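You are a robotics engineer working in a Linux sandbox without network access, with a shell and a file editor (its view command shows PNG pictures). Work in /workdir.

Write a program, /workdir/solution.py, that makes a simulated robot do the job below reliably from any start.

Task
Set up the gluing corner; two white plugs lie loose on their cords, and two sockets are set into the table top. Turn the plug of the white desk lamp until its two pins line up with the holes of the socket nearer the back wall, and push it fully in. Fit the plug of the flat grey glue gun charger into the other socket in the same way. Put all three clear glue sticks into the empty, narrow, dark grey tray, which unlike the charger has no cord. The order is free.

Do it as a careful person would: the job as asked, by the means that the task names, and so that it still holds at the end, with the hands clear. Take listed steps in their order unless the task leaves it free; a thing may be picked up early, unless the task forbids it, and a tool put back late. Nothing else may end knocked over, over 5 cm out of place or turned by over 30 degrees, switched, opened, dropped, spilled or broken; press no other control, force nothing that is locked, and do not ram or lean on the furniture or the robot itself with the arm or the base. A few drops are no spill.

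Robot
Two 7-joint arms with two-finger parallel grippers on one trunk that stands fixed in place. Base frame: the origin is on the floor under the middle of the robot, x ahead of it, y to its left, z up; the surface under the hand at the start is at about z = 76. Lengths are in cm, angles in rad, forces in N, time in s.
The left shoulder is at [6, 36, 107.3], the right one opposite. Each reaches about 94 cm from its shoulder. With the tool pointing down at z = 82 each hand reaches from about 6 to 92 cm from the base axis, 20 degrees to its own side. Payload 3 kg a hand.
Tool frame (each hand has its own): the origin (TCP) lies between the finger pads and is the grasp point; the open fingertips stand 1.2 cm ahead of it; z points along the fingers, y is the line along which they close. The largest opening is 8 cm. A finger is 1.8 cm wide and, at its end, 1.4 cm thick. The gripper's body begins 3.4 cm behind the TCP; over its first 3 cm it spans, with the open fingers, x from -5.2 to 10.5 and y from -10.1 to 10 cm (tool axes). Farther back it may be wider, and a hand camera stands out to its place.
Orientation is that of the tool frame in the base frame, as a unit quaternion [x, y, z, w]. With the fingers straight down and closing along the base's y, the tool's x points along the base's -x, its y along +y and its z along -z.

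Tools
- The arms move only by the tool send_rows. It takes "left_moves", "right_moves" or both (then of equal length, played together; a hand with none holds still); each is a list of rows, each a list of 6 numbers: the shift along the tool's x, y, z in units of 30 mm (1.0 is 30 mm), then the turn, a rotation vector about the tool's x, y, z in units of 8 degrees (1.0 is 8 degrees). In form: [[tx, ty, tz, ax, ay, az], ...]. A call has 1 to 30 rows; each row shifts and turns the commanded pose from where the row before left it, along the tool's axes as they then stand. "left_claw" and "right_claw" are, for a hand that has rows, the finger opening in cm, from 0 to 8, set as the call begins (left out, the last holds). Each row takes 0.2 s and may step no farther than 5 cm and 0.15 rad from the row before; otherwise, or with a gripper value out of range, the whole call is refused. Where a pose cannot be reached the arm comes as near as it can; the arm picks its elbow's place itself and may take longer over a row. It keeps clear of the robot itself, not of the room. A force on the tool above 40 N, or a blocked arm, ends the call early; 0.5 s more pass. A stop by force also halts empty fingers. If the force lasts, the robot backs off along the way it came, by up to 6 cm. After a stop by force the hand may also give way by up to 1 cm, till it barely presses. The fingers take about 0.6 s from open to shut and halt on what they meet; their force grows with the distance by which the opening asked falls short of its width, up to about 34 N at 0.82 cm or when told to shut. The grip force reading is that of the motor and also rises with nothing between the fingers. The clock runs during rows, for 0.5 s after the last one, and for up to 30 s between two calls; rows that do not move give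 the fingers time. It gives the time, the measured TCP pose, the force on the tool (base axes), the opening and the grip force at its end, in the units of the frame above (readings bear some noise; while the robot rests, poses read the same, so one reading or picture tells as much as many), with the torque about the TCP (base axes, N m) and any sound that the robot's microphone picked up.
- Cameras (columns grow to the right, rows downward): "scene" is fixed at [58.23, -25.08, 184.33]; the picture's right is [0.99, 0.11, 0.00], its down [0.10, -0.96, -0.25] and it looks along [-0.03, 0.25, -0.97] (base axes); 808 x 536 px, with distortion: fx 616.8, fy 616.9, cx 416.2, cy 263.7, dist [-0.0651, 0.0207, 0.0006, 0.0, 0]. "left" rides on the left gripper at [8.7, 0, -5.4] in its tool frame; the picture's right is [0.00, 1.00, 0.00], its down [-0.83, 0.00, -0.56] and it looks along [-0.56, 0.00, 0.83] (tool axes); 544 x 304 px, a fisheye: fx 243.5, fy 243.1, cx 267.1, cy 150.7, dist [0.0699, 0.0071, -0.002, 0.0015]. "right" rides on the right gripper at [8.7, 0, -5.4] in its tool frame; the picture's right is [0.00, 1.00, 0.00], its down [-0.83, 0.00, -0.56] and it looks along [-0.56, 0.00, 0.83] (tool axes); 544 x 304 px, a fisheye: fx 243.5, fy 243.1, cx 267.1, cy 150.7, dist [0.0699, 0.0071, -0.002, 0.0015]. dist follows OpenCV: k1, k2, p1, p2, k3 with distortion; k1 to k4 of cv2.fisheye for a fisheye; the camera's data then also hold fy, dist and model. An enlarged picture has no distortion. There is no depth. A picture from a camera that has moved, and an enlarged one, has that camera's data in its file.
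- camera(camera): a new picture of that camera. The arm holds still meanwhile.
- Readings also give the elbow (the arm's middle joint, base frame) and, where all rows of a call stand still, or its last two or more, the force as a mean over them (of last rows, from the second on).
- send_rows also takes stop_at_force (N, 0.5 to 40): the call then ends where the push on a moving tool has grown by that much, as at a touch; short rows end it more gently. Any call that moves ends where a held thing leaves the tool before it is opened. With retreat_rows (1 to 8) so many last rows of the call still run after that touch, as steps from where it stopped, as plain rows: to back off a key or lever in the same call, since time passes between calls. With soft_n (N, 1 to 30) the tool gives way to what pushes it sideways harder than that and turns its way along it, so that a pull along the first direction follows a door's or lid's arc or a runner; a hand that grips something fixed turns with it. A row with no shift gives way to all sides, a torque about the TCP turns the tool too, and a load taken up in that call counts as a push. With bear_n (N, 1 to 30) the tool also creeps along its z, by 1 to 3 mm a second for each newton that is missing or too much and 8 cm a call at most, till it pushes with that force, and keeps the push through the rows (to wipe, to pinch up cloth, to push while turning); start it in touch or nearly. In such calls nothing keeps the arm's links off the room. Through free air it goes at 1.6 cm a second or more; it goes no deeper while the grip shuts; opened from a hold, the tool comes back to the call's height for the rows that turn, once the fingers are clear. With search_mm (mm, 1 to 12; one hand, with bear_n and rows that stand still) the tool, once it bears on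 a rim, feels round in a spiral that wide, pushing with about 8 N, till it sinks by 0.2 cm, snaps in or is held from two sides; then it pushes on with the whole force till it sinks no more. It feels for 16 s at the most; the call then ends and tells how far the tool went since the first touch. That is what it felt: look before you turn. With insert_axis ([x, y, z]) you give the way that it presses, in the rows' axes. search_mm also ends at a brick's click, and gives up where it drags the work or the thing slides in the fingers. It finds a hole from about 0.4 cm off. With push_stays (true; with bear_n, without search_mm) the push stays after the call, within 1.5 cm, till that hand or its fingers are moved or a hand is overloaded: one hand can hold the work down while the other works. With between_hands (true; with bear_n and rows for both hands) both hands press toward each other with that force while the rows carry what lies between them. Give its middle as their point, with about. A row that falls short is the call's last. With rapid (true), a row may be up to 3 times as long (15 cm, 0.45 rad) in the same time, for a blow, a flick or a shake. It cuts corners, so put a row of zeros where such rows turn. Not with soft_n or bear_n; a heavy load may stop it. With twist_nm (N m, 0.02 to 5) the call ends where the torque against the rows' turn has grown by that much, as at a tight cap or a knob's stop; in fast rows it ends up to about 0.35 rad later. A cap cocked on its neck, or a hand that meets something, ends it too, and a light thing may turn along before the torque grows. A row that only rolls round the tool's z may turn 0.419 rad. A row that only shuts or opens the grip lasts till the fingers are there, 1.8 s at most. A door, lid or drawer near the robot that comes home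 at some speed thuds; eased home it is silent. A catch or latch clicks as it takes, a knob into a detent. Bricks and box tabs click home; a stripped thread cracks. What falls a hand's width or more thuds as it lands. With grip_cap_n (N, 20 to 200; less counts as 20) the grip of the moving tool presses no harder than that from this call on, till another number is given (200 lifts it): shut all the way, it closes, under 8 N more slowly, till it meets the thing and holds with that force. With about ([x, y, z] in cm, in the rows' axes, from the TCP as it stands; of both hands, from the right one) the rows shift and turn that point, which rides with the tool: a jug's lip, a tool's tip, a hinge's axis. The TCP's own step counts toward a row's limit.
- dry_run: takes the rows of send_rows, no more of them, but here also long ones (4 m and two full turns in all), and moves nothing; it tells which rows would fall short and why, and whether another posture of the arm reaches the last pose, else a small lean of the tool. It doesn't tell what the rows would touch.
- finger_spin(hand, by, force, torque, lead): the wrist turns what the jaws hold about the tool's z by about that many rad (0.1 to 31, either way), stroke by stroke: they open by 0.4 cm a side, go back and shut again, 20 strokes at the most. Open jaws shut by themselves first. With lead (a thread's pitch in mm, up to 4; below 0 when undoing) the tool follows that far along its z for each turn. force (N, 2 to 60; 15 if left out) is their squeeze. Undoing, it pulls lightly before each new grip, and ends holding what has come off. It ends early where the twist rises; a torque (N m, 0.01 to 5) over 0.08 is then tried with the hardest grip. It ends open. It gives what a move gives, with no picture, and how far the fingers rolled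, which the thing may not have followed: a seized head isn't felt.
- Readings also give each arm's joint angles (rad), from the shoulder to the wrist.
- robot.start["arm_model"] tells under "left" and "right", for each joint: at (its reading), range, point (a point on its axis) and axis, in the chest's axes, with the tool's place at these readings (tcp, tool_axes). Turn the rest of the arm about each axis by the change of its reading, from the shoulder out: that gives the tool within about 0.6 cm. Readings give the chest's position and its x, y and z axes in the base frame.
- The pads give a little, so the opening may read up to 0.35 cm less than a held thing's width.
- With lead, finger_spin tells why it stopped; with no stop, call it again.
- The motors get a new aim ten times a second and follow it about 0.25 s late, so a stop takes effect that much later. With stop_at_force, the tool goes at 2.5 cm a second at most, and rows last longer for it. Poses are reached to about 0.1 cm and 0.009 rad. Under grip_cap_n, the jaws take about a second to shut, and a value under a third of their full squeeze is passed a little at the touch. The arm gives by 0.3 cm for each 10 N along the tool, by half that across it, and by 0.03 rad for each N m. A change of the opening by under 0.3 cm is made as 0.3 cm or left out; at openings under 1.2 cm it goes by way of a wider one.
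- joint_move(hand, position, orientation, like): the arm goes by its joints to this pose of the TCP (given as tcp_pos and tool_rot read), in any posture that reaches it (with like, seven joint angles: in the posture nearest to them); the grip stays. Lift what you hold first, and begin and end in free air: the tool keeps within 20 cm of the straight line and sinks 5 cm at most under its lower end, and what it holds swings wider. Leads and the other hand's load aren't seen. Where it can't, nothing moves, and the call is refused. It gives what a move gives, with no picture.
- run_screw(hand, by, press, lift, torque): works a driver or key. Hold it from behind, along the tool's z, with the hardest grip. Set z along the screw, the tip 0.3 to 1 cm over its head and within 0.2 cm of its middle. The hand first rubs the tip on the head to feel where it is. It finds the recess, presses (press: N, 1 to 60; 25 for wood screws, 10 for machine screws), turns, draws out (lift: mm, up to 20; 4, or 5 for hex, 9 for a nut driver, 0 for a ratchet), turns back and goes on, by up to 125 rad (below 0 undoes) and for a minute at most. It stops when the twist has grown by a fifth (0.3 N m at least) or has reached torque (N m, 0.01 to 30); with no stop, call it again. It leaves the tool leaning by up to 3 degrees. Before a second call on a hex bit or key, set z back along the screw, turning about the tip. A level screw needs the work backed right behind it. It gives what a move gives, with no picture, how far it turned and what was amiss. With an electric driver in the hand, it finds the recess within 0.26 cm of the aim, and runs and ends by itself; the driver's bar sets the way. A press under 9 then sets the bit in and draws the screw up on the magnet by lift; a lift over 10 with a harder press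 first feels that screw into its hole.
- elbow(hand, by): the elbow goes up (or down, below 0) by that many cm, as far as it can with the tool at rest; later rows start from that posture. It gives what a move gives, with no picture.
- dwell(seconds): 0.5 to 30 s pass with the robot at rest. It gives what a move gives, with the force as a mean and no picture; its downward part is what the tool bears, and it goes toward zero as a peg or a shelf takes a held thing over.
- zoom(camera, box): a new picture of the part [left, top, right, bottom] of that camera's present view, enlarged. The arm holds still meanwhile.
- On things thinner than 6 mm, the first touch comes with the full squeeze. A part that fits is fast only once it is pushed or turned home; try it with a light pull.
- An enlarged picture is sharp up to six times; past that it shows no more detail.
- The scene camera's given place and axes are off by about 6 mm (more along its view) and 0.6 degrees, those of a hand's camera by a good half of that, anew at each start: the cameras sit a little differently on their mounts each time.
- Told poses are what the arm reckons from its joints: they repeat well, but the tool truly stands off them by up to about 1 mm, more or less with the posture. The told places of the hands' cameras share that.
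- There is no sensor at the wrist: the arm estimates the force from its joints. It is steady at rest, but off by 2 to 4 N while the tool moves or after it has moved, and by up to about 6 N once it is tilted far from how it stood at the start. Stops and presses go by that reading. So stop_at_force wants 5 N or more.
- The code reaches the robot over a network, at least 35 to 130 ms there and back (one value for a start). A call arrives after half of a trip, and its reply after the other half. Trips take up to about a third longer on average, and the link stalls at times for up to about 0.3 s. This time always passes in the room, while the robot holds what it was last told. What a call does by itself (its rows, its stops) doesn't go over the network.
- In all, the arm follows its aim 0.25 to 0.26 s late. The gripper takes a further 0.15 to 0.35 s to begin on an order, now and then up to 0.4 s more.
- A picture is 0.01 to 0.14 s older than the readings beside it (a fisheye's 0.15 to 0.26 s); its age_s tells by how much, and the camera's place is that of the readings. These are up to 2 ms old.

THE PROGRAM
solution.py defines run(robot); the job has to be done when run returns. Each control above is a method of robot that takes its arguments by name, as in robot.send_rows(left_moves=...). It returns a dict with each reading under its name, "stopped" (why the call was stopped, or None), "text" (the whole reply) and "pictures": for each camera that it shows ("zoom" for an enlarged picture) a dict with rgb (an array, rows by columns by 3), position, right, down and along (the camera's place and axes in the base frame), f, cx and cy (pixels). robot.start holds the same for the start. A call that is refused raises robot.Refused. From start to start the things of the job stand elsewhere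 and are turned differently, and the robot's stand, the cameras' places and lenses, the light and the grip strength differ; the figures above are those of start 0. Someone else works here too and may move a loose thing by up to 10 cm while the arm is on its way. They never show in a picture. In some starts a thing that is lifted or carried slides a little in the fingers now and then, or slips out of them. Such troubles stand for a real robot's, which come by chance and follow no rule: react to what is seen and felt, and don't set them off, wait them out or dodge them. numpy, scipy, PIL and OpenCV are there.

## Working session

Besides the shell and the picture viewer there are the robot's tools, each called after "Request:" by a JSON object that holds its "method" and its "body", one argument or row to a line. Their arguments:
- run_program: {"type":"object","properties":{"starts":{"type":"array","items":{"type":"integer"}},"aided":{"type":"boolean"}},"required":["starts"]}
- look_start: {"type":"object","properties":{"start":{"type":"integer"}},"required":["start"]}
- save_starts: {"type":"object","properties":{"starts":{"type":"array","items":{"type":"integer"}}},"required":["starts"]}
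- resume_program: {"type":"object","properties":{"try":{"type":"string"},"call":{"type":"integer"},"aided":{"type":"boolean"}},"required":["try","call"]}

Start 0 reads:
clock: 0.0
left_tcp_pos: [53.19, 21.15, 98.04]
left_tool_rot: [0.0, 1.0, 0.0, 0.0]
left_ft_force: [0.0, 0.0, 0.0]
left_wrist_torque: [0.0, 0.0, 0.0]
left_finger_gap: 8.0
left_gripper_force: 0.1
left_joint angles: [0.209, -0.035, 0.096, 2.365, 0.005, 0.812, 0.302]
left_elbow: [12.79, 33.8, 139.2]
right_tcp_pos: [50.93, -21.44, 104.39]
right_tool_rot: [0.0, 1.0, 0.0, 0.0]
right_ft_force: [0.0, 0.0, 0.0]
right_wrist_torque: [0.0, 0.0, 0.0]
right_finger_gap: 8.0
right_gripper_force: 0.0
right_joint angles: [0.194, -0.194, 0.117, 2.361, 0.028, 0.972, 0.293]
right_elbow: [7.71, -34.71, 139.9]
chest position: [0.0, -0.02, 107.31]
chest axes: [[1.0, -0.0001, 0.0], [0.0001, 1.0, 0.0], [0.0, 0.0, 1.0]]
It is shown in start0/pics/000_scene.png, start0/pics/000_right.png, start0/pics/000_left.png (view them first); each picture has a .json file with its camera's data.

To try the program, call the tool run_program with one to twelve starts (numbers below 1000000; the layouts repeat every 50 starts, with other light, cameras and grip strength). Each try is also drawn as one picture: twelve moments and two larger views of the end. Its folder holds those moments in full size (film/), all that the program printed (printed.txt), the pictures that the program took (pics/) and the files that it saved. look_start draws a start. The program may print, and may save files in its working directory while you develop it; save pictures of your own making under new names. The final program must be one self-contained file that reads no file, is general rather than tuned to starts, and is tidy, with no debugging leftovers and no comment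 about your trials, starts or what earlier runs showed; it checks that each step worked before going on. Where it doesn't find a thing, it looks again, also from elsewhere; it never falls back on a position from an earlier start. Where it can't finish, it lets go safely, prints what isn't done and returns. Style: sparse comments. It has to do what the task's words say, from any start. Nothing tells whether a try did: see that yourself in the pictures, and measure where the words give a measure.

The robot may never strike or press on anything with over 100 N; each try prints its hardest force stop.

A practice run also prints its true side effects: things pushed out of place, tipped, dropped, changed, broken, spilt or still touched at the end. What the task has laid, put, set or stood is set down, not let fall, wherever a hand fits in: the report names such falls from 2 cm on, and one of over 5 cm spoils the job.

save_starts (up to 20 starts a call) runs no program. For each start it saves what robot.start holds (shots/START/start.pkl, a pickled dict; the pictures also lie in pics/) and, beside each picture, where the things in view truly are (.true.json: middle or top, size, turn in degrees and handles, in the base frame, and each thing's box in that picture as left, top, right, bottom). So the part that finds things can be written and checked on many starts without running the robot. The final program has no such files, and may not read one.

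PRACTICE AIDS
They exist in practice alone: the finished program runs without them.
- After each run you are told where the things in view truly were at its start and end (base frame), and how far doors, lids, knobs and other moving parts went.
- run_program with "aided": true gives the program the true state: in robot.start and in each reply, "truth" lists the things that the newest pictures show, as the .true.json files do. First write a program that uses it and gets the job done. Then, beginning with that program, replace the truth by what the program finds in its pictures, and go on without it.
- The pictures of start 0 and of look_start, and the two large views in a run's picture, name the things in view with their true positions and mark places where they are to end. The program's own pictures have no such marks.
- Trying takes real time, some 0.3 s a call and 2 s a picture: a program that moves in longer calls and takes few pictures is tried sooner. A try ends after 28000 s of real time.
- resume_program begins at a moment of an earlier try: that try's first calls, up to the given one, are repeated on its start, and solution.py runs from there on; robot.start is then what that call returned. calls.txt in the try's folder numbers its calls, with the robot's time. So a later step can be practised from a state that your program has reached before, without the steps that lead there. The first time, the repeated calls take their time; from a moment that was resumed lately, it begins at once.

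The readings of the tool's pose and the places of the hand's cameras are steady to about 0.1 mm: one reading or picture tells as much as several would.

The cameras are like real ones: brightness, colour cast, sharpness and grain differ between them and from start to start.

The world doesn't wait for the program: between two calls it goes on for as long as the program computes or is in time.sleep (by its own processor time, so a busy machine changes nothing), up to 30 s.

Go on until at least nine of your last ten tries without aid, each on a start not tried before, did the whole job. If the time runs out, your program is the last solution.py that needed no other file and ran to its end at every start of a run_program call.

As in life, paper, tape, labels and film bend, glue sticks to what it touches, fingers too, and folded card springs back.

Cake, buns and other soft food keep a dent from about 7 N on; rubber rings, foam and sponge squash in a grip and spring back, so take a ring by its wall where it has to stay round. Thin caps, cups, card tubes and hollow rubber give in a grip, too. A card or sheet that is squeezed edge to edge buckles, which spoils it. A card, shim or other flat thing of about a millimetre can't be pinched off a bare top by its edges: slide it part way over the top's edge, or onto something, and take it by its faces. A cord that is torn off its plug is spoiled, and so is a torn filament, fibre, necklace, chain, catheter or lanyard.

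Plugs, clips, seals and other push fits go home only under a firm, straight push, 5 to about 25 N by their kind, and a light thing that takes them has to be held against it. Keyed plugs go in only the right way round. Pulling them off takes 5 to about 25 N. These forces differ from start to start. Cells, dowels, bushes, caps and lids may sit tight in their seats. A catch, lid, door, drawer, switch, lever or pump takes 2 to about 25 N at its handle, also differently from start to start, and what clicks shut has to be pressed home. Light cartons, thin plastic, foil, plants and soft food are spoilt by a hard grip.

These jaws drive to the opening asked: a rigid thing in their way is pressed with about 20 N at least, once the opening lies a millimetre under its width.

```bash
cd /workdir; ls -laR . | head -50; cat start0/pics/*.json; nproc; free -g; python3 -c "import numpy, scipy, cv2, PIL; print(numpy.__version__, scipy.__version__, cv2.__version__, PIL.__version__)"; python3 --version
```

```text
.:
total 16
drwxr-xr-x  4 agent agent 4096 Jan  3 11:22 .
drwxr-xr-x 22 root  root  4096 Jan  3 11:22 ..
drwxr-xr-x  2 agent agent 4096 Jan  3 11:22 pics
drwxr-xr-x  3 agent agent 4096 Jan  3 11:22 start0

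./pics:
total 8
drwxr-xr-x 2 agent agent 4096 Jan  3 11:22 .
drwxr-xr-x 4 agent agent 4096 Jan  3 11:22 ..

./start0:
total 12
drwxr-xr-x 3 agent agent 4096 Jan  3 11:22 .
drwxr-xr-x 4 agent agent 4096 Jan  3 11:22 ..
drwxr-xr-x 2 agent agent 4096 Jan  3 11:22 pics

./start0/pics:
total 964
drwxr-xr-x 2 agent agent   4096 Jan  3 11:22 .
drwxr-xr-x 3 agent agent   4096 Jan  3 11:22 ..
-rw-r--r-- 1 agent agent    267 Jan  1  1970 000_left.json
-rw-r--r-- 1 agent agent 221195 Jan  1  1970 000_left.png
-rw-r--r-- 1 agent agent    270 Jan  1  1970 000_right.json
-rw-r--r-- 1 agent agent 243191 Jan  1  1970 000_right.png
-rw-r--r-- 1 agent agent    268 Jan  1  1970 000_scene.json
-rw-r--r-- 1 agent agent 493328 Jan  1  1970 000_scene.png
{"position": [44.54, 21.26, 103.43], "right": [0.0006, 1.0, 0.0001], "down": [0.827, -0.0006, 0.5622], "along": [0.5622, -0.0003, -0.827], "f": 243.5, "cx": 267.1, "cy": 150.7, "fy": 243.1, "dist": [0.0699, 0.0071, -0.002, 0.0015], "model": "fisheye", "age_s": 0.224}{"position": [42.26, -21.42, 109.69], "right": [0.0006, 1.0, 0.0004], "down": [0.8269, -0.0007, 0.5624], "along": [0.5624, -0.0001, -0.8269], "f": 243.5, "cx": 267.1, "cy": 150.7, "fy": 243.1, "dist": [0.0699, 0.0071, -0.002, 0.0015], "model": "fisheye", "age_s": 0.225}{"position": [58.23, -25.08, 184.33], "right": [0.9943, 0.107, 0.0], "down": [0.1035, -0.962, -0.2527], "along": [-0.027, 0.2513, -0.9675], "f": 616.8, "cx": 416.2, "cy": 263.7, "fy": 616.9, "dist": [-0.0651, 0.0207, 0.0006, 0.0, 0], "model": "radial", "age_s": 0.096}2
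               total        used        free      shared  buff/cache   available
Mem:               3           0           3           0           0           3
Swap:              0           0           0
2.3.5 1.16.1 4.12.0 12.3.0
Python 3.13.15
```

View /workdir/start0/pics/000_scene.png

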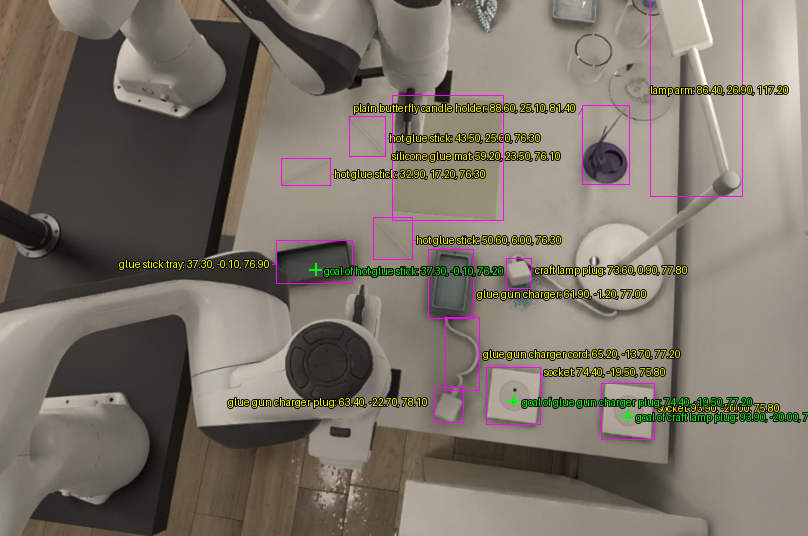

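View /workdir/start0/pics/000_right.png

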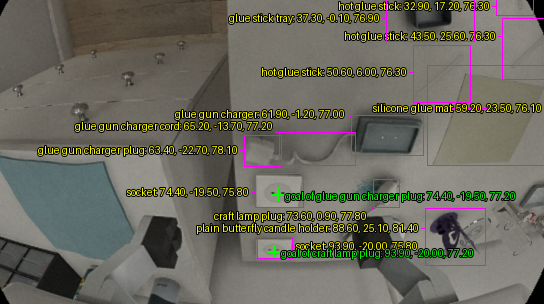

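View /workdir/start0/pics/000_left.png

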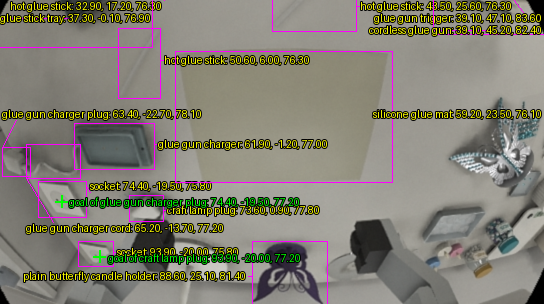

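Request:
{"method": "save_starts", "body": {
  "starts": [0,1,2,3,4,5,6,7,8,9,10,11,12,13,14,15,16,17,18,19]
}}

```text
shots/0: start.pkl, pics/000_scene.true.json, pics/000_right.true.json, pics/000_left.true.json
shots/1: start.pkl, pics/000_scene.true.json, pics/000_right.true.json, pics/000_left.true.json
shots/2: start.pkl, pics/000_scene.true.json, pics/000_right.true.json, pics/000_left.true.json
shots/3: start.pkl, pics/000_scene.true.json, pics/000_right.true.json, pics/000_left.true.json
shots/4: start.pkl, pics/000_scene.true.json, pics/000_right.true.json, pics/000_left.true.json
shots/5: start.pkl, pics/000_scene.true.json, pics/000_right.true.json, pics/000_left.true.json
shots/6: start.pkl, pics/000_scene.true.json, pics/000_right.true.json, pics/000_left.true.json
shots/7: start.pkl, pics/000_scene.true.json, pics/000_right.true.json, pics/000_left.true.json
shots/8: start.pkl, pics/000_scene.true.json, pics/000_right.true.json, pics/000_left.true.json
shots/9: start.pkl, pics/000_scene.true.json, pics/000_right.true.json, pics/000_left.true.json
shots/10: start.pkl, pics/000_scene.true.json, pics/000_right.true.json, pics/000_left.true.json
shots/11: start.pkl, pics/000_scene.true.json, pics/000_right.true.json, pics/000_left.true.json
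shots/12: start.pkl, pics/000_scene.true.json, pics/000_right.true.json, pics/000_left.true.json
shots/13: start.pkl, pics/000_scene.true.json, pics/000_right.true.json, pics/000_left.true.json
shots/14: start.pkl, pics/000_scene.true.json, pics/000_right.true.json, pics/000_left.true.json
shots/15: start.pkl, pics/000_scene.true.json, pics/000_right.true.json, pics/000_left.true.json
shots/16: start.pkl, pics/000_scene.true.json, pics/000_right.true.json, pics/000_left.true.json
shots/17: start.pkl, pics/000_scene.true.json, pics/000_right.true.json, pics/000_left.true.json
shots/18: start.pkl, pics/000_scene.true.json, pics/000_right.true.json, pics/000_left.true.json
shots/19: start.pkl, pics/000_scene.true.json, pics/000_right.true.json, pics/000_left.true.json
```

```bash
cd /workdir; ls -la shots/0 shots/0/pics; cat shots/0/pics/000_scene.true.json; echo; python3 -c "
import pickle
d=pickle.load(open('shots/0/start.pkl','rb'))
for k,v in d.items():
    if k=='pictures':
        for c,p in v.items(): print(c,{a:(b if a!='rgb' else b.shape) for a,b in p.items()})
    else: print(k,':',v)
"
```

```text
shots/0:
total 2256
drwxr-xr-x  3 agent agent    4096 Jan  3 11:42 .
drwxr-xr-x 22 agent agent    4096 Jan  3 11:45 ..
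drwxr-xr-x  2 agent agent    4096 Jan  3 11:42 pics
-rw-r--r--  1 agent agent 2296505 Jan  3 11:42 start.pkl

shots/0/pics:
total 904
drwxr-xr-x 2 agent agent   4096 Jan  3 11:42 .
drwxr-xr-x 3 agent agent   4096 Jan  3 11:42 ..
-rw-r--r-- 1 agent agent    267 Jan  1  1970 000_left.json
-rw-r--r-- 1 agent agent 191491 Jan  1  1970 000_left.png
-rw-r--r-- 1 agent agent   2726 Jan  1  1970 000_left.true.json
-rw-r--r-- 1 agent agent    270 Jan  1  1970 000_right.json
-rw-r--r-- 1 agent agent 221527 Jan  1  1970 000_right.png
-rw-r--r-- 1 agent agent   2677 Jan  1  1970 000_right.true.json
-rw-r--r-- 1 agent agent    268 Jan  1  1970 000_scene.json
-rw-r--r-- 1 agent agent 474866 Jan  1  1970 000_scene.png
-rw-r--r-- 1 agent agent   2711 Jan  1  1970 000_scene.true.json
{"time_s": 0.0, "things": [{"name": "glue gun charger plug", "centre": [63.4, -22.7, 78.1], "size": [3.6, 4.0, 4.3], "yaw": 162.0, "tilt": 1, "foot_top_z": [76.0, 80.3], "box": [434, 387, 463, 422]}, {"name": "socket", "centre": [74.4, -19.5, 75.8], "size": [8.4, 8.4, 2.2], "yaw": -92.0, "tilt": 0, "foot_top_z": [74.7, 76.9], "box": [486, 367, 540, 424]}, {"name": "craft lamp plug", "centre": [73.6, 0.9, 77.8], "size": [3.6, 4.0, 4.3], "yaw": -162.0, "tilt": 36, "foot_top_z": [74.9, 80.7], "box": [506, 258, 531, 288]}, {"name": "socket", "centre": [93.9, -20.0, 75.8], "size": [8.4, 8.4, 2.2], "yaw": -92.0, "tilt": 0, "foot_top_z": [74.7, 76.9], "box": [601, 383, 654, 439]}, {"name": "hot glue stick", "centre": [43.5, 25.6, 76.3], "size": [10.0, 0.7, 0.7], "yaw": -43.0, "tilt": 0, "foot_top_z": [76.0, 76.7], "box": [349, 116, 385, 156]}, {"name": "glue stick tray", "top": [37.3, -0.1, 76.2], "size": [11.6, 4.6], "yaw": -163.0}, {"name": "hot glue stick", "centre": [50.6, 6.0, 76.3], "size": [10.0, 0.7, 0.7],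 "yaw": 138.0, "tilt": 0, "foot_top_z": [76.0, 76.7], "box": [373, 217, 412, 259]}, {"name": "hot glue stick", "centre": [32.9, 17.2, 76.3], "size": [10.0, 0.7, 0.7], "yaw": 34.0, "tilt": 0, "foot_top_z": [76.0, 76.7], "box": [281, 158, 330, 185]}, {"name": "silicone glue mat", "centre": [59.2, 23.5, 76.1], "size": [24.0, 19.0, 0.1], "yaw": -89.0, "tilt": 0, "foot_top_z": [76.0, 76.1], "box": [392, 95, 503, 220]}, {"name": "glue gun charger cord", "centre": [65.2, -13.7, 77.2], "corners": [[64.7, -19.4, 79.7], [61.7, -7.3, 76.6], [61.7, -7.3, 76.6], [64.3, -19.9, 79.3]], "top_z": 79.9, "box": [445, 317, 479, 390]}, {"name": "glue gun charger", "centre": [61.9, -1.2, 77.0], "size": [11.8, 6.6, 2.1], "yaw": -92.0, "tilt": 0, "foot_top_z": [76.0, 78.1], "box": [428, 249, 473, 318]}, {"name": "glue gun trigger", "centre": [39.1, 47.1, 83.6], "handles": [[39.1, 46.6, 82.8]], "moves": "slides", "axis": [0.03, 1.0, 0.0], "now": -0.0, "shut_open": [0.0, 0.8]}, {"name": "cordless glue gun", "centre": [39.1, 45.2, 82.4], "size": [15.2, 4.6, 12.8], "yaw": -92.0, "tilt": 0, "foot_top_z": [76.0, 88.8]}, {"name": "glue stick tray", "centre": [37.3, -0.1, 76.9], "size": [13.0, 6.0, 1.8], "yaw": -163.0, "tilt": 0, "foot_top_z": [76.0, 77.8], "box": [276, 240, 352, 283]}, {"name": "lamp arm", "centre": [86.4, 26.9, 117.2], "handles": [[85.5, 30.8, 117.9]], "moves": "turns", "axis": [0.0, 0.0, 1.0], "pivot": [91.5, 5.1, 117.2], "now": -60.0, "shut_open": [-60.0, 60.0], "box": [650, -19, 742, 196]}, {"name": "plain butterfly candle holder", "centre": [88.6, 25.1, 81.4], "size": [12.8, 8.5, 10.7], "yaw": -100.0, "tilt": 0, "foot_top_z": [76.0, 86.7], "box": [582, 105, 629, 184]}]}
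stopped : None
text : clock: 0.0
left_tcp_pos: [53.19, 21.15, 98.04]
left_tool_rot: [0.0, 1.0, 0.0, 0.0]
left_ft_force: [0.0, 0.0, 0.0]
left_wrist_torque: [0.0, 0.0, 0.0]
left_finger_gap: 8.0
left_gripper_force: 0.1
left_joint angles: [0.209, -0.035, 0.096, 2.365, 0.005, 0.812, 0.302]
left_elbow: [12.79, 33.8, 139.2]
right_tcp_pos: [50.93, -21.44, 104.39]
right_tool_rot: [0.0, 1.0, 0.0, 0.0]
right_ft_force: [0.0, 0.0, 0.0]
right_wrist_torque: [0.0, 0.0, 0.0]
right_finger_gap: 8.0
right_gripper_force: 0.0
right_joint angles: [0.194, -0.194, 0.117, 2.361, 0.028, 0.972, 0.293]
right_elbow: [7.71, -34.71, 139.9]
chest position: [0.0, -0.02, 107.31]
chest axes: [[1.0, -0.0001, 0.0], [0.0001, 1.0, 0.0], [0.0, 0.0, 1.0]]
clock : 0.0
left_tcp_pos : [53.19, 21.15, 98.04]
left_tool_rot : [0.0, 1.0, 0.0, 0.0]
left_ft_force : [0.0, 0.0, 0.0]
left_wrist_torque : [0.0, 0.0, 0.0]
left_finger_gap : 8.0
left_gripper_force : 0.1
left_joint angles : [0.209, -0.035, 0.096, 2.365, 0.005, 0.812, 0.302]
left_elbow : [12.79, 33.8, 139.2]
right_tcp_pos : [50.93, -21.44, 104.39]
right_tool_rot : [0.0, 1.0, 0.0, 0.0]
right_ft_force : [0.0, 0.0, 0.0]
right_wrist_torque : [0.0, 0.0, 0.0]
right_finger_gap : 8.0
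right_gripper_force : 0.0
right_joint angles : [0.194, -0.194, 0.117, 2.361, 0.028, 0.972, 0.293]
right_elbow : [7.71, -34.71, 139.9]
chest position : [0.0, -0.02, 107.31]
chest axes : [[1.0, -0.0001, 0.0], [0.0001, 1.0, 0.0], [0.0, 0.0, 1.0]]
scene {'position': array([ 58.23, -25.08, 184.33]), 'right': array([0.9943, 0.107 , 0.    ]), 'down': array([ 0.1035, -0.962 , -0.2527]), 'along': array([-0.027 ,  0.2513, -0.9675]), 'f': 616.8, 'cx': 416.2, 'cy': 263.7, 'fy': 616.9, 'dist': array([-0.0651,  0.0207,  0.0006,  0.    ,  0.    ]), 'model': 'radial', 'age_s': 0.096, 'rgb': (536, 808, 3)}
right {'position': array([ 42.26, -21.42, 109.69]), 'right': array([6.e-04, 1.e+00, 4.e-04]), 'down': array([ 8.269e-01, -7.000e-04,  5.624e-01]), 'along': array([ 5.624e-01, -1.000e-04, -8.269e-01]), 'f': 243.5, 'cx': 267.1, 'cy': 150.7, 'fy': 243.1, 'dist': array([ 0.0699,  0.0071, -0.002 ,  0.0015]), 'model': 'fisheye', 'age_s': 0.225, 'rgb': (304, 544, 3)}
left {'position': array([ 44.54,  21.26, 103.43]), 'right': array([6.e-04, 1.e+00, 1.e-04]), 'down': array([ 8.270e-01, -6.000e-04,  5.622e-01]), 'along': array([ 5.622e-01, -3.000e-04, -8.270e-01]), 'f': 243.5, 'cx': 267.1, 'cy': 150.7, 'fy': 243.1, 'dist': array([ 0.0699,  0.0071, -0.002 ,  0.0015]), 'model': 'fisheye', 'age_s': 0.224, 'rgb': (304, 544, 3)}
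arm_model : {'left': {'at': [0.20857, -0.03543, 0.09617, 2.3651, 0.00454, 0.81175, 0.30159], 'range': [[-2.86234, 2.86234], [-1.72788, 1.72788], [-2.86234, 2.86234], [0.10472, 3.03687], [-2.86234, 2.86234], [-0.57596, 3.12414], [-3.64774, 2.07694]], 'point': [[6.0, 36.0, 0.0], [6.0, 36.0, 0.0], [4.9, 36.23, 31.58], [12.77, 33.76, 31.87], [44.78, 23.76, 11.43], [44.78, 23.76, 11.43], [53.19, 21.15, 0.73]], 'axis': [[0.0, 0.0, -1.0], [0.2071, 0.9783, 0.0], [0.0347, -0.0073, -0.9994], [0.3, 0.9539, 0.0034], [-0.6928, 0.2154, 0.6882], [0.297, 0.9549, 0.0001], [-0.0001, -0.0001, 1.0]], 'slides': [False, False, False, False, False, False, False], 'tcp': [53.19, 21.15, -9.27], 'tool_axes': [[-1.0, 0.0, -0.0001], [0.0, 1.0, 0.0001], [0.0001, 0.0001, -1.0]]}, 'right': {'at': [0.19391, -0.19391, 0.11659, 2.36108, 0.02705, 0.97302, 0.29304], 'range': [[-2.86234, 2.86234], [-1.72788, 1.72788], [-2.86234, 2.86234], [0.10472, 3.03687], [-2.86234, 2.86234], [-0.57596, 3.12414], [-3.64774, 2.07694]], 'point': [[6.0, -36.0, 0.0], [6.0, -36.0, 0.0], [0.03, -37.17, 31.01], [7.73, -34.68, 32.59], [42.5, -23.96, 17.8], [42.5, -23.96, 17.8], [50.93, -21.41, 7.1]], 'axis': [[0.0, 0.0, 1.0], [-0.1927, 0.9813, 0.0], [-0.189, -0.0371, 0.9813], [-0.3034, 0.9526, -0.0224], [0.7914, 0.2388, -0.5627], [-0.2889, 0.9574, 0.0], [0.0002, 0.0001, -1.0]], 'slides': [False, False, False, False, False, False, False], 'tcp': [50.93, -21.41, -2.9], 'tool_axes': [[-1.0, 0.0, -0.0002], [0.0, 1.0, 0.0001], [0.0002, 0.0001, -1.0]]}}
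```

View /workdir/shots/0/pics/000_scene.png

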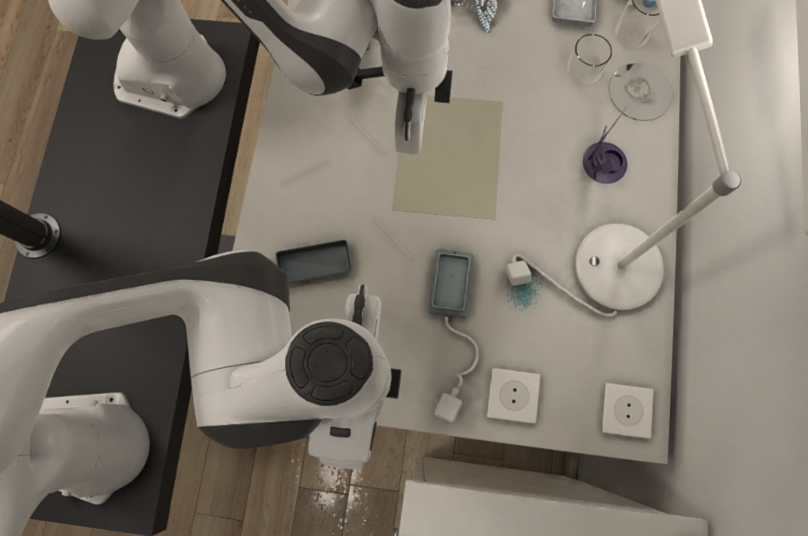

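```bash
cd /workdir; mkdir -p dev; cat > dev/mont.py <<'E'
import sys, cv2, numpy as np
def mont(files, cols, out, scale=1.0, labels=None):
    ims=[cv2.imread(f) if isinstance(f,str) else f for f in files]
    ims=[cv2.resize(i,None,fx=scale,fy=scale,interpolation=cv2.INTER_AREA if scale<1 else cv2.INTER_CUBIC) for i in ims]
    h=max(i.shape[0] for i in ims); w=max(i.shape[1] for i in ims)
    rows=(len(ims)+cols-1)//cols
    o=np.zeros((rows*h,cols*w,3),np.uint8)
    for k,i in enumerate(ims):
        if i.ndim==2: i=cv2.cvtColor(i,cv2.COLOR_GRAY2BGR)
        i=i.copy()
        if labels: cv2.putText(i,str(labels[k]),(5,20),0,0.6,(0,255,255),2)
        o[k//cols*h:k//cols*h+i.shape[0],k%cols*w:k%cols*w+i.shape[1]]=i
    cv2.imwrite(out,o)
E
python3 -c "
import sys; sys.path.insert(0,'dev')
from mont import *
for j in range(0,20,4):
    mont([f'shots/{i}/pics/000_scene.png' for i in range(j,j+4)],2,f'dev/m{j}.png',1.0,list(range(j,j+4)))
"
python3 - <<'E'
import json
for i in range(20):
    T=json.load(open(f'/workdir/shots/{i}/pics/000_scene.true.json'))['things']
    print('==',i)
    for t in sorted(T,key=lambda t:t['name']):
        if 'centre' in t and any(k in t['name'] for k in ['plug','socket','stick','charger']) and 'cord' not in t['name']:
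            print('  ',t['name'],t['centre'],t.get('size'),t.get('yaw'),t.get('tilt'))
    print('   others:',[t['name'] for t in T if not any(k in t['name'] for k in ['plug','socket','stick','charger'])])
E
```

```text
== 0
   craft lamp plug [73.6, 0.9, 77.8] [3.6, 4.0, 4.3] -162.0 36
   glue gun charger [61.9, -1.2, 77.0] [11.8, 6.6, 2.1] -92.0 0
   glue gun charger plug [63.4, -22.7, 78.1] [3.6, 4.0, 4.3] 162.0 1
   glue stick tray [37.3, -0.1, 76.9] [13.0, 6.0, 1.8] -163.0 0
   hot glue stick [43.5, 25.6, 76.3] [10.0, 0.7, 0.7] -43.0 0
   hot glue stick [50.6, 6.0, 76.3] [10.0, 0.7, 0.7] 138.0 0
   hot glue stick [32.9, 17.2, 76.3] [10.0, 0.7, 0.7] 34.0 0
   socket [74.4, -19.5, 75.8] [8.4, 8.4, 2.2] -92.0 0
   socket [93.9, -20.0, 75.8] [8.4, 8.4, 2.2] -92.0 0
   others: ['silicone glue mat', 'glue gun trigger', 'cordless glue gun', 'lamp arm', 'plain butterfly candle holder']
== 1
   craft lamp plug [95.3, -23.3, 78.1] [3.6, 4.0, 4.3] -178.0 9
   glue gun charger [81.7, -6.6, 77.0] [11.8, 6.6, 2.1] 171.0 0
   glue gun charger plug [60.4, -2.7, 78.1] [3.6, 4.0, 4.3] -10.0 12
   glue stick tray [68.2, 33.5, 76.9] [13.0, 6.0, 1.8] -127.0 0
   hot glue stick [81.7, 26.7, 76.3] [10.0, 0.7, 0.7] 104.0 0
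   hot glue stick [55.3, -4.5, 76.3] [10.0, 0.7, 0.7] 150.0 0
   hot glue stick [58.1, 24.1, 76.3] [10.0, 0.7, 0.7] -74.0 0
   socket [79.6, -22.7, 75.8] [8.4, 8.4, 2.2] -131.0 0
   socket [94.3, -35.6, 75.8] [8.4, 8.4, 2.2] -131.0 0
   others: ['polishing cloth', 'silver spray paint', 'spray paint button', 'silicone glue mat']
== 2
   craft lamp plug [92.2, -16.7, 78.1] [3.6, 4.0, 4.3] -158.0 1
   glue gun charger plug [79.3, -26.6, 78.1] [3.6, 4.0, 4.3] 95.0 1
   hot glue stick [29.6, 26.9, 76.3] [10.0, 0.7, 0.7] 158.0 0
   hot glue stick [29.0, -8.4, 76.3] [10.0, 0.7, 0.7] -57.0 0
   hot glue stick [25.9, 5.3, 76.3] [10.0, 0.7, 0.7] 130.0 0
   socket [71.6, -22.1, 75.8] [8.4, 8.4, 2.2] -97.0 0
   socket [90.9, -24.3, 75.8] [8.4, 8.4, 2.2] -97.0 0
   others: ['lamp arm', 'polishing cloth', 'silicone glue mat', 'plain butterfly candle holder', 'lamp key', 'craft lamp', 'silver spray paint', 'spray paint button']
== 3
   craft lamp plug [78.1, -16.6, 78.1] [3.6, 4.0, 4.3] 52.0 2
   glue gun charger [72.6, -24.9, 77.6] [11.8, 6.6, 2.1] 100.0 5
   glue gun charger plug [66.4, -6.9, 78.1] [3.6, 4.0, 4.3] 128.0 14
   glue stick tray [59.8, 6.9, 76.9] [13.0, 6.0, 1.8] -79.0 0
   hot glue stick [72.2, 40.5, 76.3] [10.0, 0.7, 0.7] 71.0 0
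   hot glue stick [39.5, -5.5, 76.3] [10.0, 0.7, 0.7] 43.0 0
   hot glue stick [64.2, 19.5, 76.3] [10.0, 0.7, 0.7] 16.0 0
   socket [68.7, -32.6, 75.8] [8.4, 8.4, 2.2] -137.0 0
   socket [82.1, -46.8, 75.8] [8.4, 8.4, 2.2] -137.0 0
   others: ['spray paint button', 'silver spray paint', 'polishing cloth', 'spray bottle', 'craft lamp cord']
== 4
   craft lamp plug [87.2, -23.1, 78.1] [3.6, 4.0, 4.3] 35.0 2
   glue gun charger [57.5, -12.4, 77.0] [11.8, 6.6, 2.1] -16.0 0
   glue gun charger plug [81.9, -12.8, 78.1] [3.6, 4.0, 4.3] -110.0 9
   glue stick tray [32.1, 11.8, 76.9] [13.0, 6.0, 1.8] 172.0 0
   hot glue stick [37.3, -2.8, 76.3] [10.0, 0.7, 0.7] -83.0 0
   hot glue stick [42.6, -19.2, 76.3] [10.0, 0.7, 0.7] 109.0 0
   hot glue stick [30.3, -4.3, 76.3] [10.0, 0.7, 0.7] -104.0 0
   socket [76.1, -26.2, 75.8] [8.4, 8.4, 2.2] -89.0 0
   socket [95.6, -26.0, 75.8] [8.4, 8.4, 2.2] -89.0 0
   others: ['silicone glue mat', 'cordless glue gun', 'polishing cloth', 'lamp arm']
== 5
   craft lamp plug [85.9, -12.4, 78.0] [3.6, 4.0, 4.3] -101.0 25
   glue gun charger plug [67.6, 2.5, 78.1] [3.6, 4.0, 4.3] 169.0 8
   glue stick tray [29.6, 19.0, 76.9] [13.0, 6.0, 1.8] 108.0 0
   hot glue stick [42.0, 3.2, 76.3] [10.0, 0.7, 0.7] 132.0 0
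   hot glue stick [27.6, -10.4, 76.3] [10.0, 0.7, 0.7] -132.0 0
   hot glue stick [41.2, 20.8, 76.3] [10.0, 0.7, 0.7] -51.0 0
   socket [74.8, -16.9, 75.8] [8.4, 8.4, 2.2] -87.0 0
   socket [94.2, -15.9, 75.8] [8.4, 8.4, 2.2] -87.0 0
   others: ['silicone glue mat', 'lamp arm', 'plain butterfly candle holder', 'short candle glass', 'cordless glue gun', 'lamp key']
== 6
   craft lamp plug [86.2, -32.1, 77.8] [3.6, 4.0, 4.3] 141.0 34
   glue gun charger plug [79.1, -17.2, 78.1] [3.6, 4.0, 4.3] 24.0 2
   glue stick tray [61.9, 8.5, 76.9] [13.0, 6.0, 1.8] -120.0 0
   hot glue stick [65.7, 36.5, 76.3] [10.0, 0.7, 0.7] -117.0 0
   hot glue stick [65.8, -3.7, 76.3] [10.0, 0.7, 0.7] -127.0 0
   hot glue stick [52.7, 19.0, 76.3] [10.0, 0.7, 0.7] 93.0 0
   socket [75.4, -27.4, 75.8] [8.4, 8.4, 2.2] -130.0 0
   socket [90.3, -40.0, 75.8] [8.4, 8.4, 2.2] -130.0 0
   others: ['polishing cloth', 'spray paint button', 'silver spray paint', 'spray bottle trigger', 'craft lamp cord', 'spray bottle']
== 7
   craft lamp plug [85.0, -32.3, 78.1] [3.6, 4.0, 4.3] 161.0 0
   glue gun charger plug [89.1, -8.9, 78.1] [3.6, 4.0, 4.3] 3.0 4
   glue stick tray [65.0, 11.1, 76.9] [13.0, 6.0, 1.8] 34.0 0
   hot glue stick [68.8, 32.7, 76.3] [10.0, 0.7, 0.7] 148.0 0
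   hot glue stick [52.6, 15.1, 76.3] [10.0, 0.7, 0.7] -68.0 0
   hot glue stick [61.0, 28.4, 76.3] [10.0, 0.7, 0.7] -51.0 0
   socket [75.8, -25.6, 75.8] [8.4, 8.4, 2.2] -128.0 0
   socket [91.2, -37.7, 75.8] [8.4, 8.4, 2.2] -128.0 0
   others: ['polishing cloth', 'spray paint button', 'silver spray paint', 'spray bottle trigger', 'spray bottle']
== 8
   craft lamp plug [95.3, -40.3, 78.1] [3.6, 4.0, 4.3] -136.0 0
   glue gun charger plug [69.8, -36.8, 78.1] [3.6, 4.0, 4.3] 133.0 3
   glue stick tray [61.8, 7.3, 76.9] [13.0, 6.0, 1.8] -53.0 0
   hot glue stick [63.5, 26.9, 76.3] [10.0, 0.7, 0.7] -8.0 0
   hot glue stick [66.0, -5.4, 76.3] [10.0, 0.7, 0.7] -51.0 0
   hot glue stick [48.2, 19.0, 76.3] [10.0, 0.7, 0.7] 51.0 0
   socket [73.4, -32.0, 75.8] [8.4, 8.4, 2.2] -130.0 0
   socket [88.3, -44.5, 75.8] [8.4, 8.4, 2.2] -130.0 0
   others: ['polishing cloth', 'spray paint button', 'silver spray paint', 'spray bottle']
== 9
   craft lamp plug [96.1, -38.8, 78.1] [3.6, 4.0, 4.3] 124.0 0
   glue gun charger [54.0, -21.0, 77.0] [11.8, 6.6, 2.1] 107.0 0
   glue gun charger plug [50.3, -7.0, 78.1] [3.6, 4.0, 4.3] -146.0 12
   glue stick tray [65.6, 5.7, 76.9] [13.0, 6.0, 1.8] -51.0 0
   hot glue stick [69.6, 40.6, 76.3] [10.0, 0.7, 0.7] -97.0 0
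   hot glue stick [41.8, 6.8, 76.3] [10.0, 0.7, 0.7] -132.0 0
   hot glue stick [62.0, 23.3, 76.3] [10.0, 0.7, 0.7] -5.0 0
   socket [73.8, -31.9, 75.8] [8.4, 8.4, 2.2] -129.0 0
   socket [88.9, -44.1, 75.8] [8.4, 8.4, 2.2] -129.0 0
   others: ['spray paint button', 'polishing cloth', 'silver spray paint', 'glue gun switch', 'glue gun trigger']
== 10
   craft lamp plug [76.5, -0.7, 78.1] [3.6, 4.0, 4.3] 33.0 1
   glue gun charger [58.9, -1.7, 77.0] [11.8, 6.6, 2.1] -159.0 0
   glue gun charger plug [47.0, -16.9, 78.1] [3.6, 4.0, 4.3] 170.0 8
   glue stick tray [26.1, -3.8, 76.9] [13.0, 6.0, 1.8] -73.0 0
   hot glue stick [44.4, 22.9, 76.3] [10.0, 0.7, 0.7] 52.0 0
   hot glue stick [57.0, -33.4, 76.3] [10.0, 0.7, 0.7] 180.0 0
   hot glue stick [41.7, -8.4, 76.3] [10.0, 0.7, 0.7] 59.0 0
   socket [76.5, -25.2, 75.8] [8.4, 8.4, 2.2] -88.0 0
   socket [96.0, -24.6, 75.8] [8.4, 8.4, 2.2] -88.0 0
   others: ['polishing cloth', 'silicone glue mat', 'spray paint button', 'glue gun switch', 'silver spray paint']
== 11
   craft lamp plug [97.7, -38.5, 78.1] [3.6, 4.0, 4.3] 105.0 7
   glue gun charger [78.6, -40.6, 77.1] [11.8, 6.6, 2.1] 52.0 1
   glue gun charger plug [88.6, -23.1, 78.1] [3.6, 4.0, 4.3] 55.0 4
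   glue stick tray [77.4, 14.1, 76.9] [13.0, 6.0, 1.8] 21.0 0
   hot glue stick [92.6, 29.7, 76.3] [10.0, 0.7, 0.7] 141.0 0
   hot glue stick [66.1, 5.1, 76.3] [10.0, 0.7, 0.7] -159.0 0
   hot glue stick [74.8, 32.3, 76.3] [10.0, 0.7, 0.7] -51.0 0
   socket [75.1, -31.7, 75.8] [8.4, 8.4, 2.2] -140.0 0
   socket [87.7, -46.6, 75.8] [8.4, 8.4, 2.2] -140.0 0
   others: ['polishing cloth', 'silver spray paint', 'spray paint button', 'spray bottle trigger', 'spray bottle']
== 12
   craft lamp plug [91.5, -10.8, 78.1] [3.6, 4.0, 4.3] -58.0 1
   glue gun charger [65.1, -14.7, 77.0] [11.8, 6.6, 2.1] -128.0 0
   glue gun charger plug [55.8, -25.6, 78.1] [3.6, 4.0, 4.3] -24.0 8
   glue stick tray [38.5, -1.6, 76.9] [13.0, 6.0, 1.8] 64.0 0
   hot glue stick [32.7, 11.8, 76.3] [10.0, 0.7, 0.7] 53.0 0
   hot glue stick [47.7, -15.9, 76.3] [10.0, 0.7, 0.7] -33.0 0
   hot glue stick [32.1, 22.5, 76.3] [10.0, 0.7, 0.7] -176.0 0
   socket [76.0, -22.3, 75.8] [8.4, 8.4, 2.2] -94.0 0
   socket [95.5, -23.7, 75.8] [8.4, 8.4, 2.2] -94.0 0
   others: ['silicone glue mat', 'lamp arm', 'glue gun trigger', 'plain butterfly candle holder', 'cordless glue gun']
== 13
   craft lamp plug [79.1, -14.6, 78.1] [3.6, 4.0, 4.3] 114.0 0
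   glue gun charger [62.0, -9.2, 77.0] [11.8, 6.6, 2.1] -95.0 0
   glue gun charger plug [48.8, -25.4, 78.1] [3.6, 4.0, 4.3] 39.0 6
   glue stick tray [46.7, -2.3, 76.9] [13.0, 6.0, 1.8] 23.0 0
   hot glue stick [28.2, 9.6, 76.3] [10.0, 0.7, 0.7] -121.0 0
   hot glue stick [42.2, -17.6, 76.3] [10.0, 0.7, 0.7] 115.0 0
   hot glue stick [28.4, -7.5, 76.3] [10.0, 0.7, 0.7] -93.0 0
   socket [73.3, -28.3, 75.8] [8.4, 8.4, 2.2] -95.0 0
   socket [92.7, -30.1, 75.8] [8.4, 8.4, 2.2] -95.0 0
   others: ['silicone glue mat', 'polishing cloth', 'cordless glue gun']
== 14
   craft lamp plug [72.5, -5.2, 77.8] [3.6, 4.0, 4.3] -24.0 36
   glue gun charger [60.6, -4.7, 77.0] [11.8, 6.6, 2.1] -88.0 0
   glue gun charger plug [60.0, -14.6, 78.1] [3.6, 4.0, 4.3] 160.0 1
   glue stick tray [35.4, 6.7, 76.9] [13.0, 6.0, 1.8] 174.0 0
   hot glue stick [25.0, 23.9, 76.3] [10.0, 0.7, 0.7] -36.0 0
   hot glue stick [33.4, -22.4, 76.3] [10.0, 0.7, 0.7] -140.0 0
   hot glue stick [25.8, -1.8, 76.3] [10.0, 0.7, 0.7] 105.0 0
   socket [74.1, -22.3, 75.8] [8.4, 8.4, 2.2] -88.0 0
   socket [93.6, -21.7, 75.8] [8.4, 8.4, 2.2] -88.0 0
   others: ['silicone glue mat', 'polishing cloth', 'lamp arm', 'cordless glue gun', 'silver spray paint']
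== 15
   craft lamp plug [74.5, -25.0, 78.1] [3.6, 4.0, 4.3] -23.0 3
   glue gun charger [69.1, -16.7, 77.0] [11.8, 6.6, 2.1] -134.0 0
   glue gun charger plug [75.9, -36.5, 78.1] [3.6, 4.0, 4.3] -128.0 0
   glue stick tray [54.6, -2.6, 76.9] [13.0, 6.0, 1.8] 93.0 0
   hot glue stick [66.5, 30.9, 76.3] [10.0, 0.7, 0.7] 138.0 0
   hot glue stick [54.1, -18.6, 76.3] [10.0, 0.7, 0.7] -32.0 0
   hot glue stick [62.7, 21.3, 76.3] [10.0, 0.7, 0.7] 81.0 0
   socket [66.2, -38.7, 75.8] [8.4, 8.4, 2.2] -134.0 0
   socket [80.3, -52.1, 75.8] [8.4, 8.4, 2.2] -134.0 0
   others: ['polishing cloth', 'spray paint button', 'craft lamp cord', 'silver spray paint', 'glue gun switch']
== 16
   craft lamp plug [84.7, -13.5, 78.0] [3.6, 4.0, 4.3] -121.0 23
   glue gun charger [80.5, -3.6, 77.0] [11.8, 6.6, 2.1] -163.0 0
   glue gun charger plug [63.4, -7.2, 78.1] [3.6, 4.0, 4.3] -44.0 0
   glue stick tray [64.5, 8.3, 76.9] [13.0, 6.0, 1.8] -26.0 0
   hot glue stick [68.7, 33.8, 76.3] [10.0, 0.7, 0.7] -59.0 0
   hot glue stick [43.2, -1.9, 76.3] [10.0, 0.7, 0.7] -74.0 0
   hot glue stick [57.6, 14.6, 76.3] [10.0, 0.7, 0.7] 55.0 0
   socket [75.6, -23.5, 75.8] [8.4, 8.4, 2.2] -130.0 0
   socket [90.5, -36.0, 75.8] [8.4, 8.4, 2.2] -130.0 0
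   others: ['polishing cloth', 'spray paint button', 'silver spray paint', 'spray bottle', 'craft lamp cord']
== 17
   craft lamp plug [66.6, -13.3, 78.1] [3.6, 4.0, 4.3] 98.0 2
   glue gun charger [56.5, -14.1, 77.2] [11.8, 6.6, 2.1] -127.0 1
   glue gun charger plug [46.7, -29.2, 78.1] [3.6, 4.0, 4.3] -75.0 17
   glue stick tray [37.6, -10.4, 76.9] [13.0, 6.0, 1.8] 39.0 0
   hot glue stick [24.8, 24.4, 76.3] [10.0, 0.7, 0.7] -133.0 0
   hot glue stick [49.0, -16.4, 76.3] [10.0, 0.7, 0.7] -56.0 0
   hot glue stick [30.7, 13.1, 76.3] [10.0, 0.7, 0.7] 13.0 0
   socket [70.9, -29.4, 75.8] [8.4, 8.4, 2.2] -94.0 0
   socket [90.4, -30.6, 75.8] [8.4, 8.4, 2.2] -94.0 0
   others: ['lamp arm', 'silicone glue mat', 'plain butterfly candle holder', 'glue gun trigger', 'lamp key']
== 18
   craft lamp plug [80.2, -10.6, 78.1] [3.6, 4.0, 4.3] 43.0 0
   glue gun charger [71.4, -14.6, 77.0] [11.8, 6.6, 2.1] -30.0 0
   glue gun charger plug [84.7, -25.9, 78.1] [3.6, 4.0, 4.3] 154.0 1
   glue stick tray [64.9, 10.9, 76.9] [13.0, 6.0, 1.8] 72.0 0
   hot glue stick [60.5, 19.8, 76.3] [10.0, 0.7, 0.7] 35.0 0
   hot glue stick [50.4, 5.7, 76.3] [10.0, 0.7, 0.7] -71.0 0
   hot glue stick [61.3, 31.6, 76.3] [10.0, 0.7, 0.7] -16.0 0
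   socket [72.7, -25.3, 75.8] [8.4, 8.4, 2.2] -132.0 0
   socket [87.3, -38.3, 75.8] [8.4, 8.4, 2.2] -132.0 0
   others: ['polishing cloth', 'silicone glue mat', 'spray paint button', 'silver spray paint', 'spray bottle', 'glue gun switch']
== 19
   craft lamp plug [81.5, -34.3, 78.1] [3.6, 4.0, 4.3] -68.0 4
   glue gun charger [63.5, -6.0, 77.0] [11.8, 6.6, 2.1] -89.0 0
   glue gun charger plug [77.1, -20.3, 78.1] [3.6, 4.0, 4.3] -79.0 7
   glue stick tray [51.5, 18.5, 76.9] [13.0, 6.0, 1.8] -44.0 0
   hot glue stick [63.6, 14.2, 76.3] [10.0, 0.7, 0.7] 28.0 0
   hot glue stick [30.8, -1.8, 76.3] [10.0, 0.7, 0.7] 85.0 0
   hot glue stick [55.8, 29.4, 76.3] [10.0, 0.7, 0.7] 104.0 0
   socket [69.0, -33.1, 75.8] [8.4, 8.4, 2.2] -129.0 0
   socket [84.2, -45.3, 75.8] [8.4, 8.4, 2.2] -129.0 0
   others: ['polishing cloth', 'craft lamp cord', 'silicone glue mat', 'spray paint button', 'silver spray paint']
```

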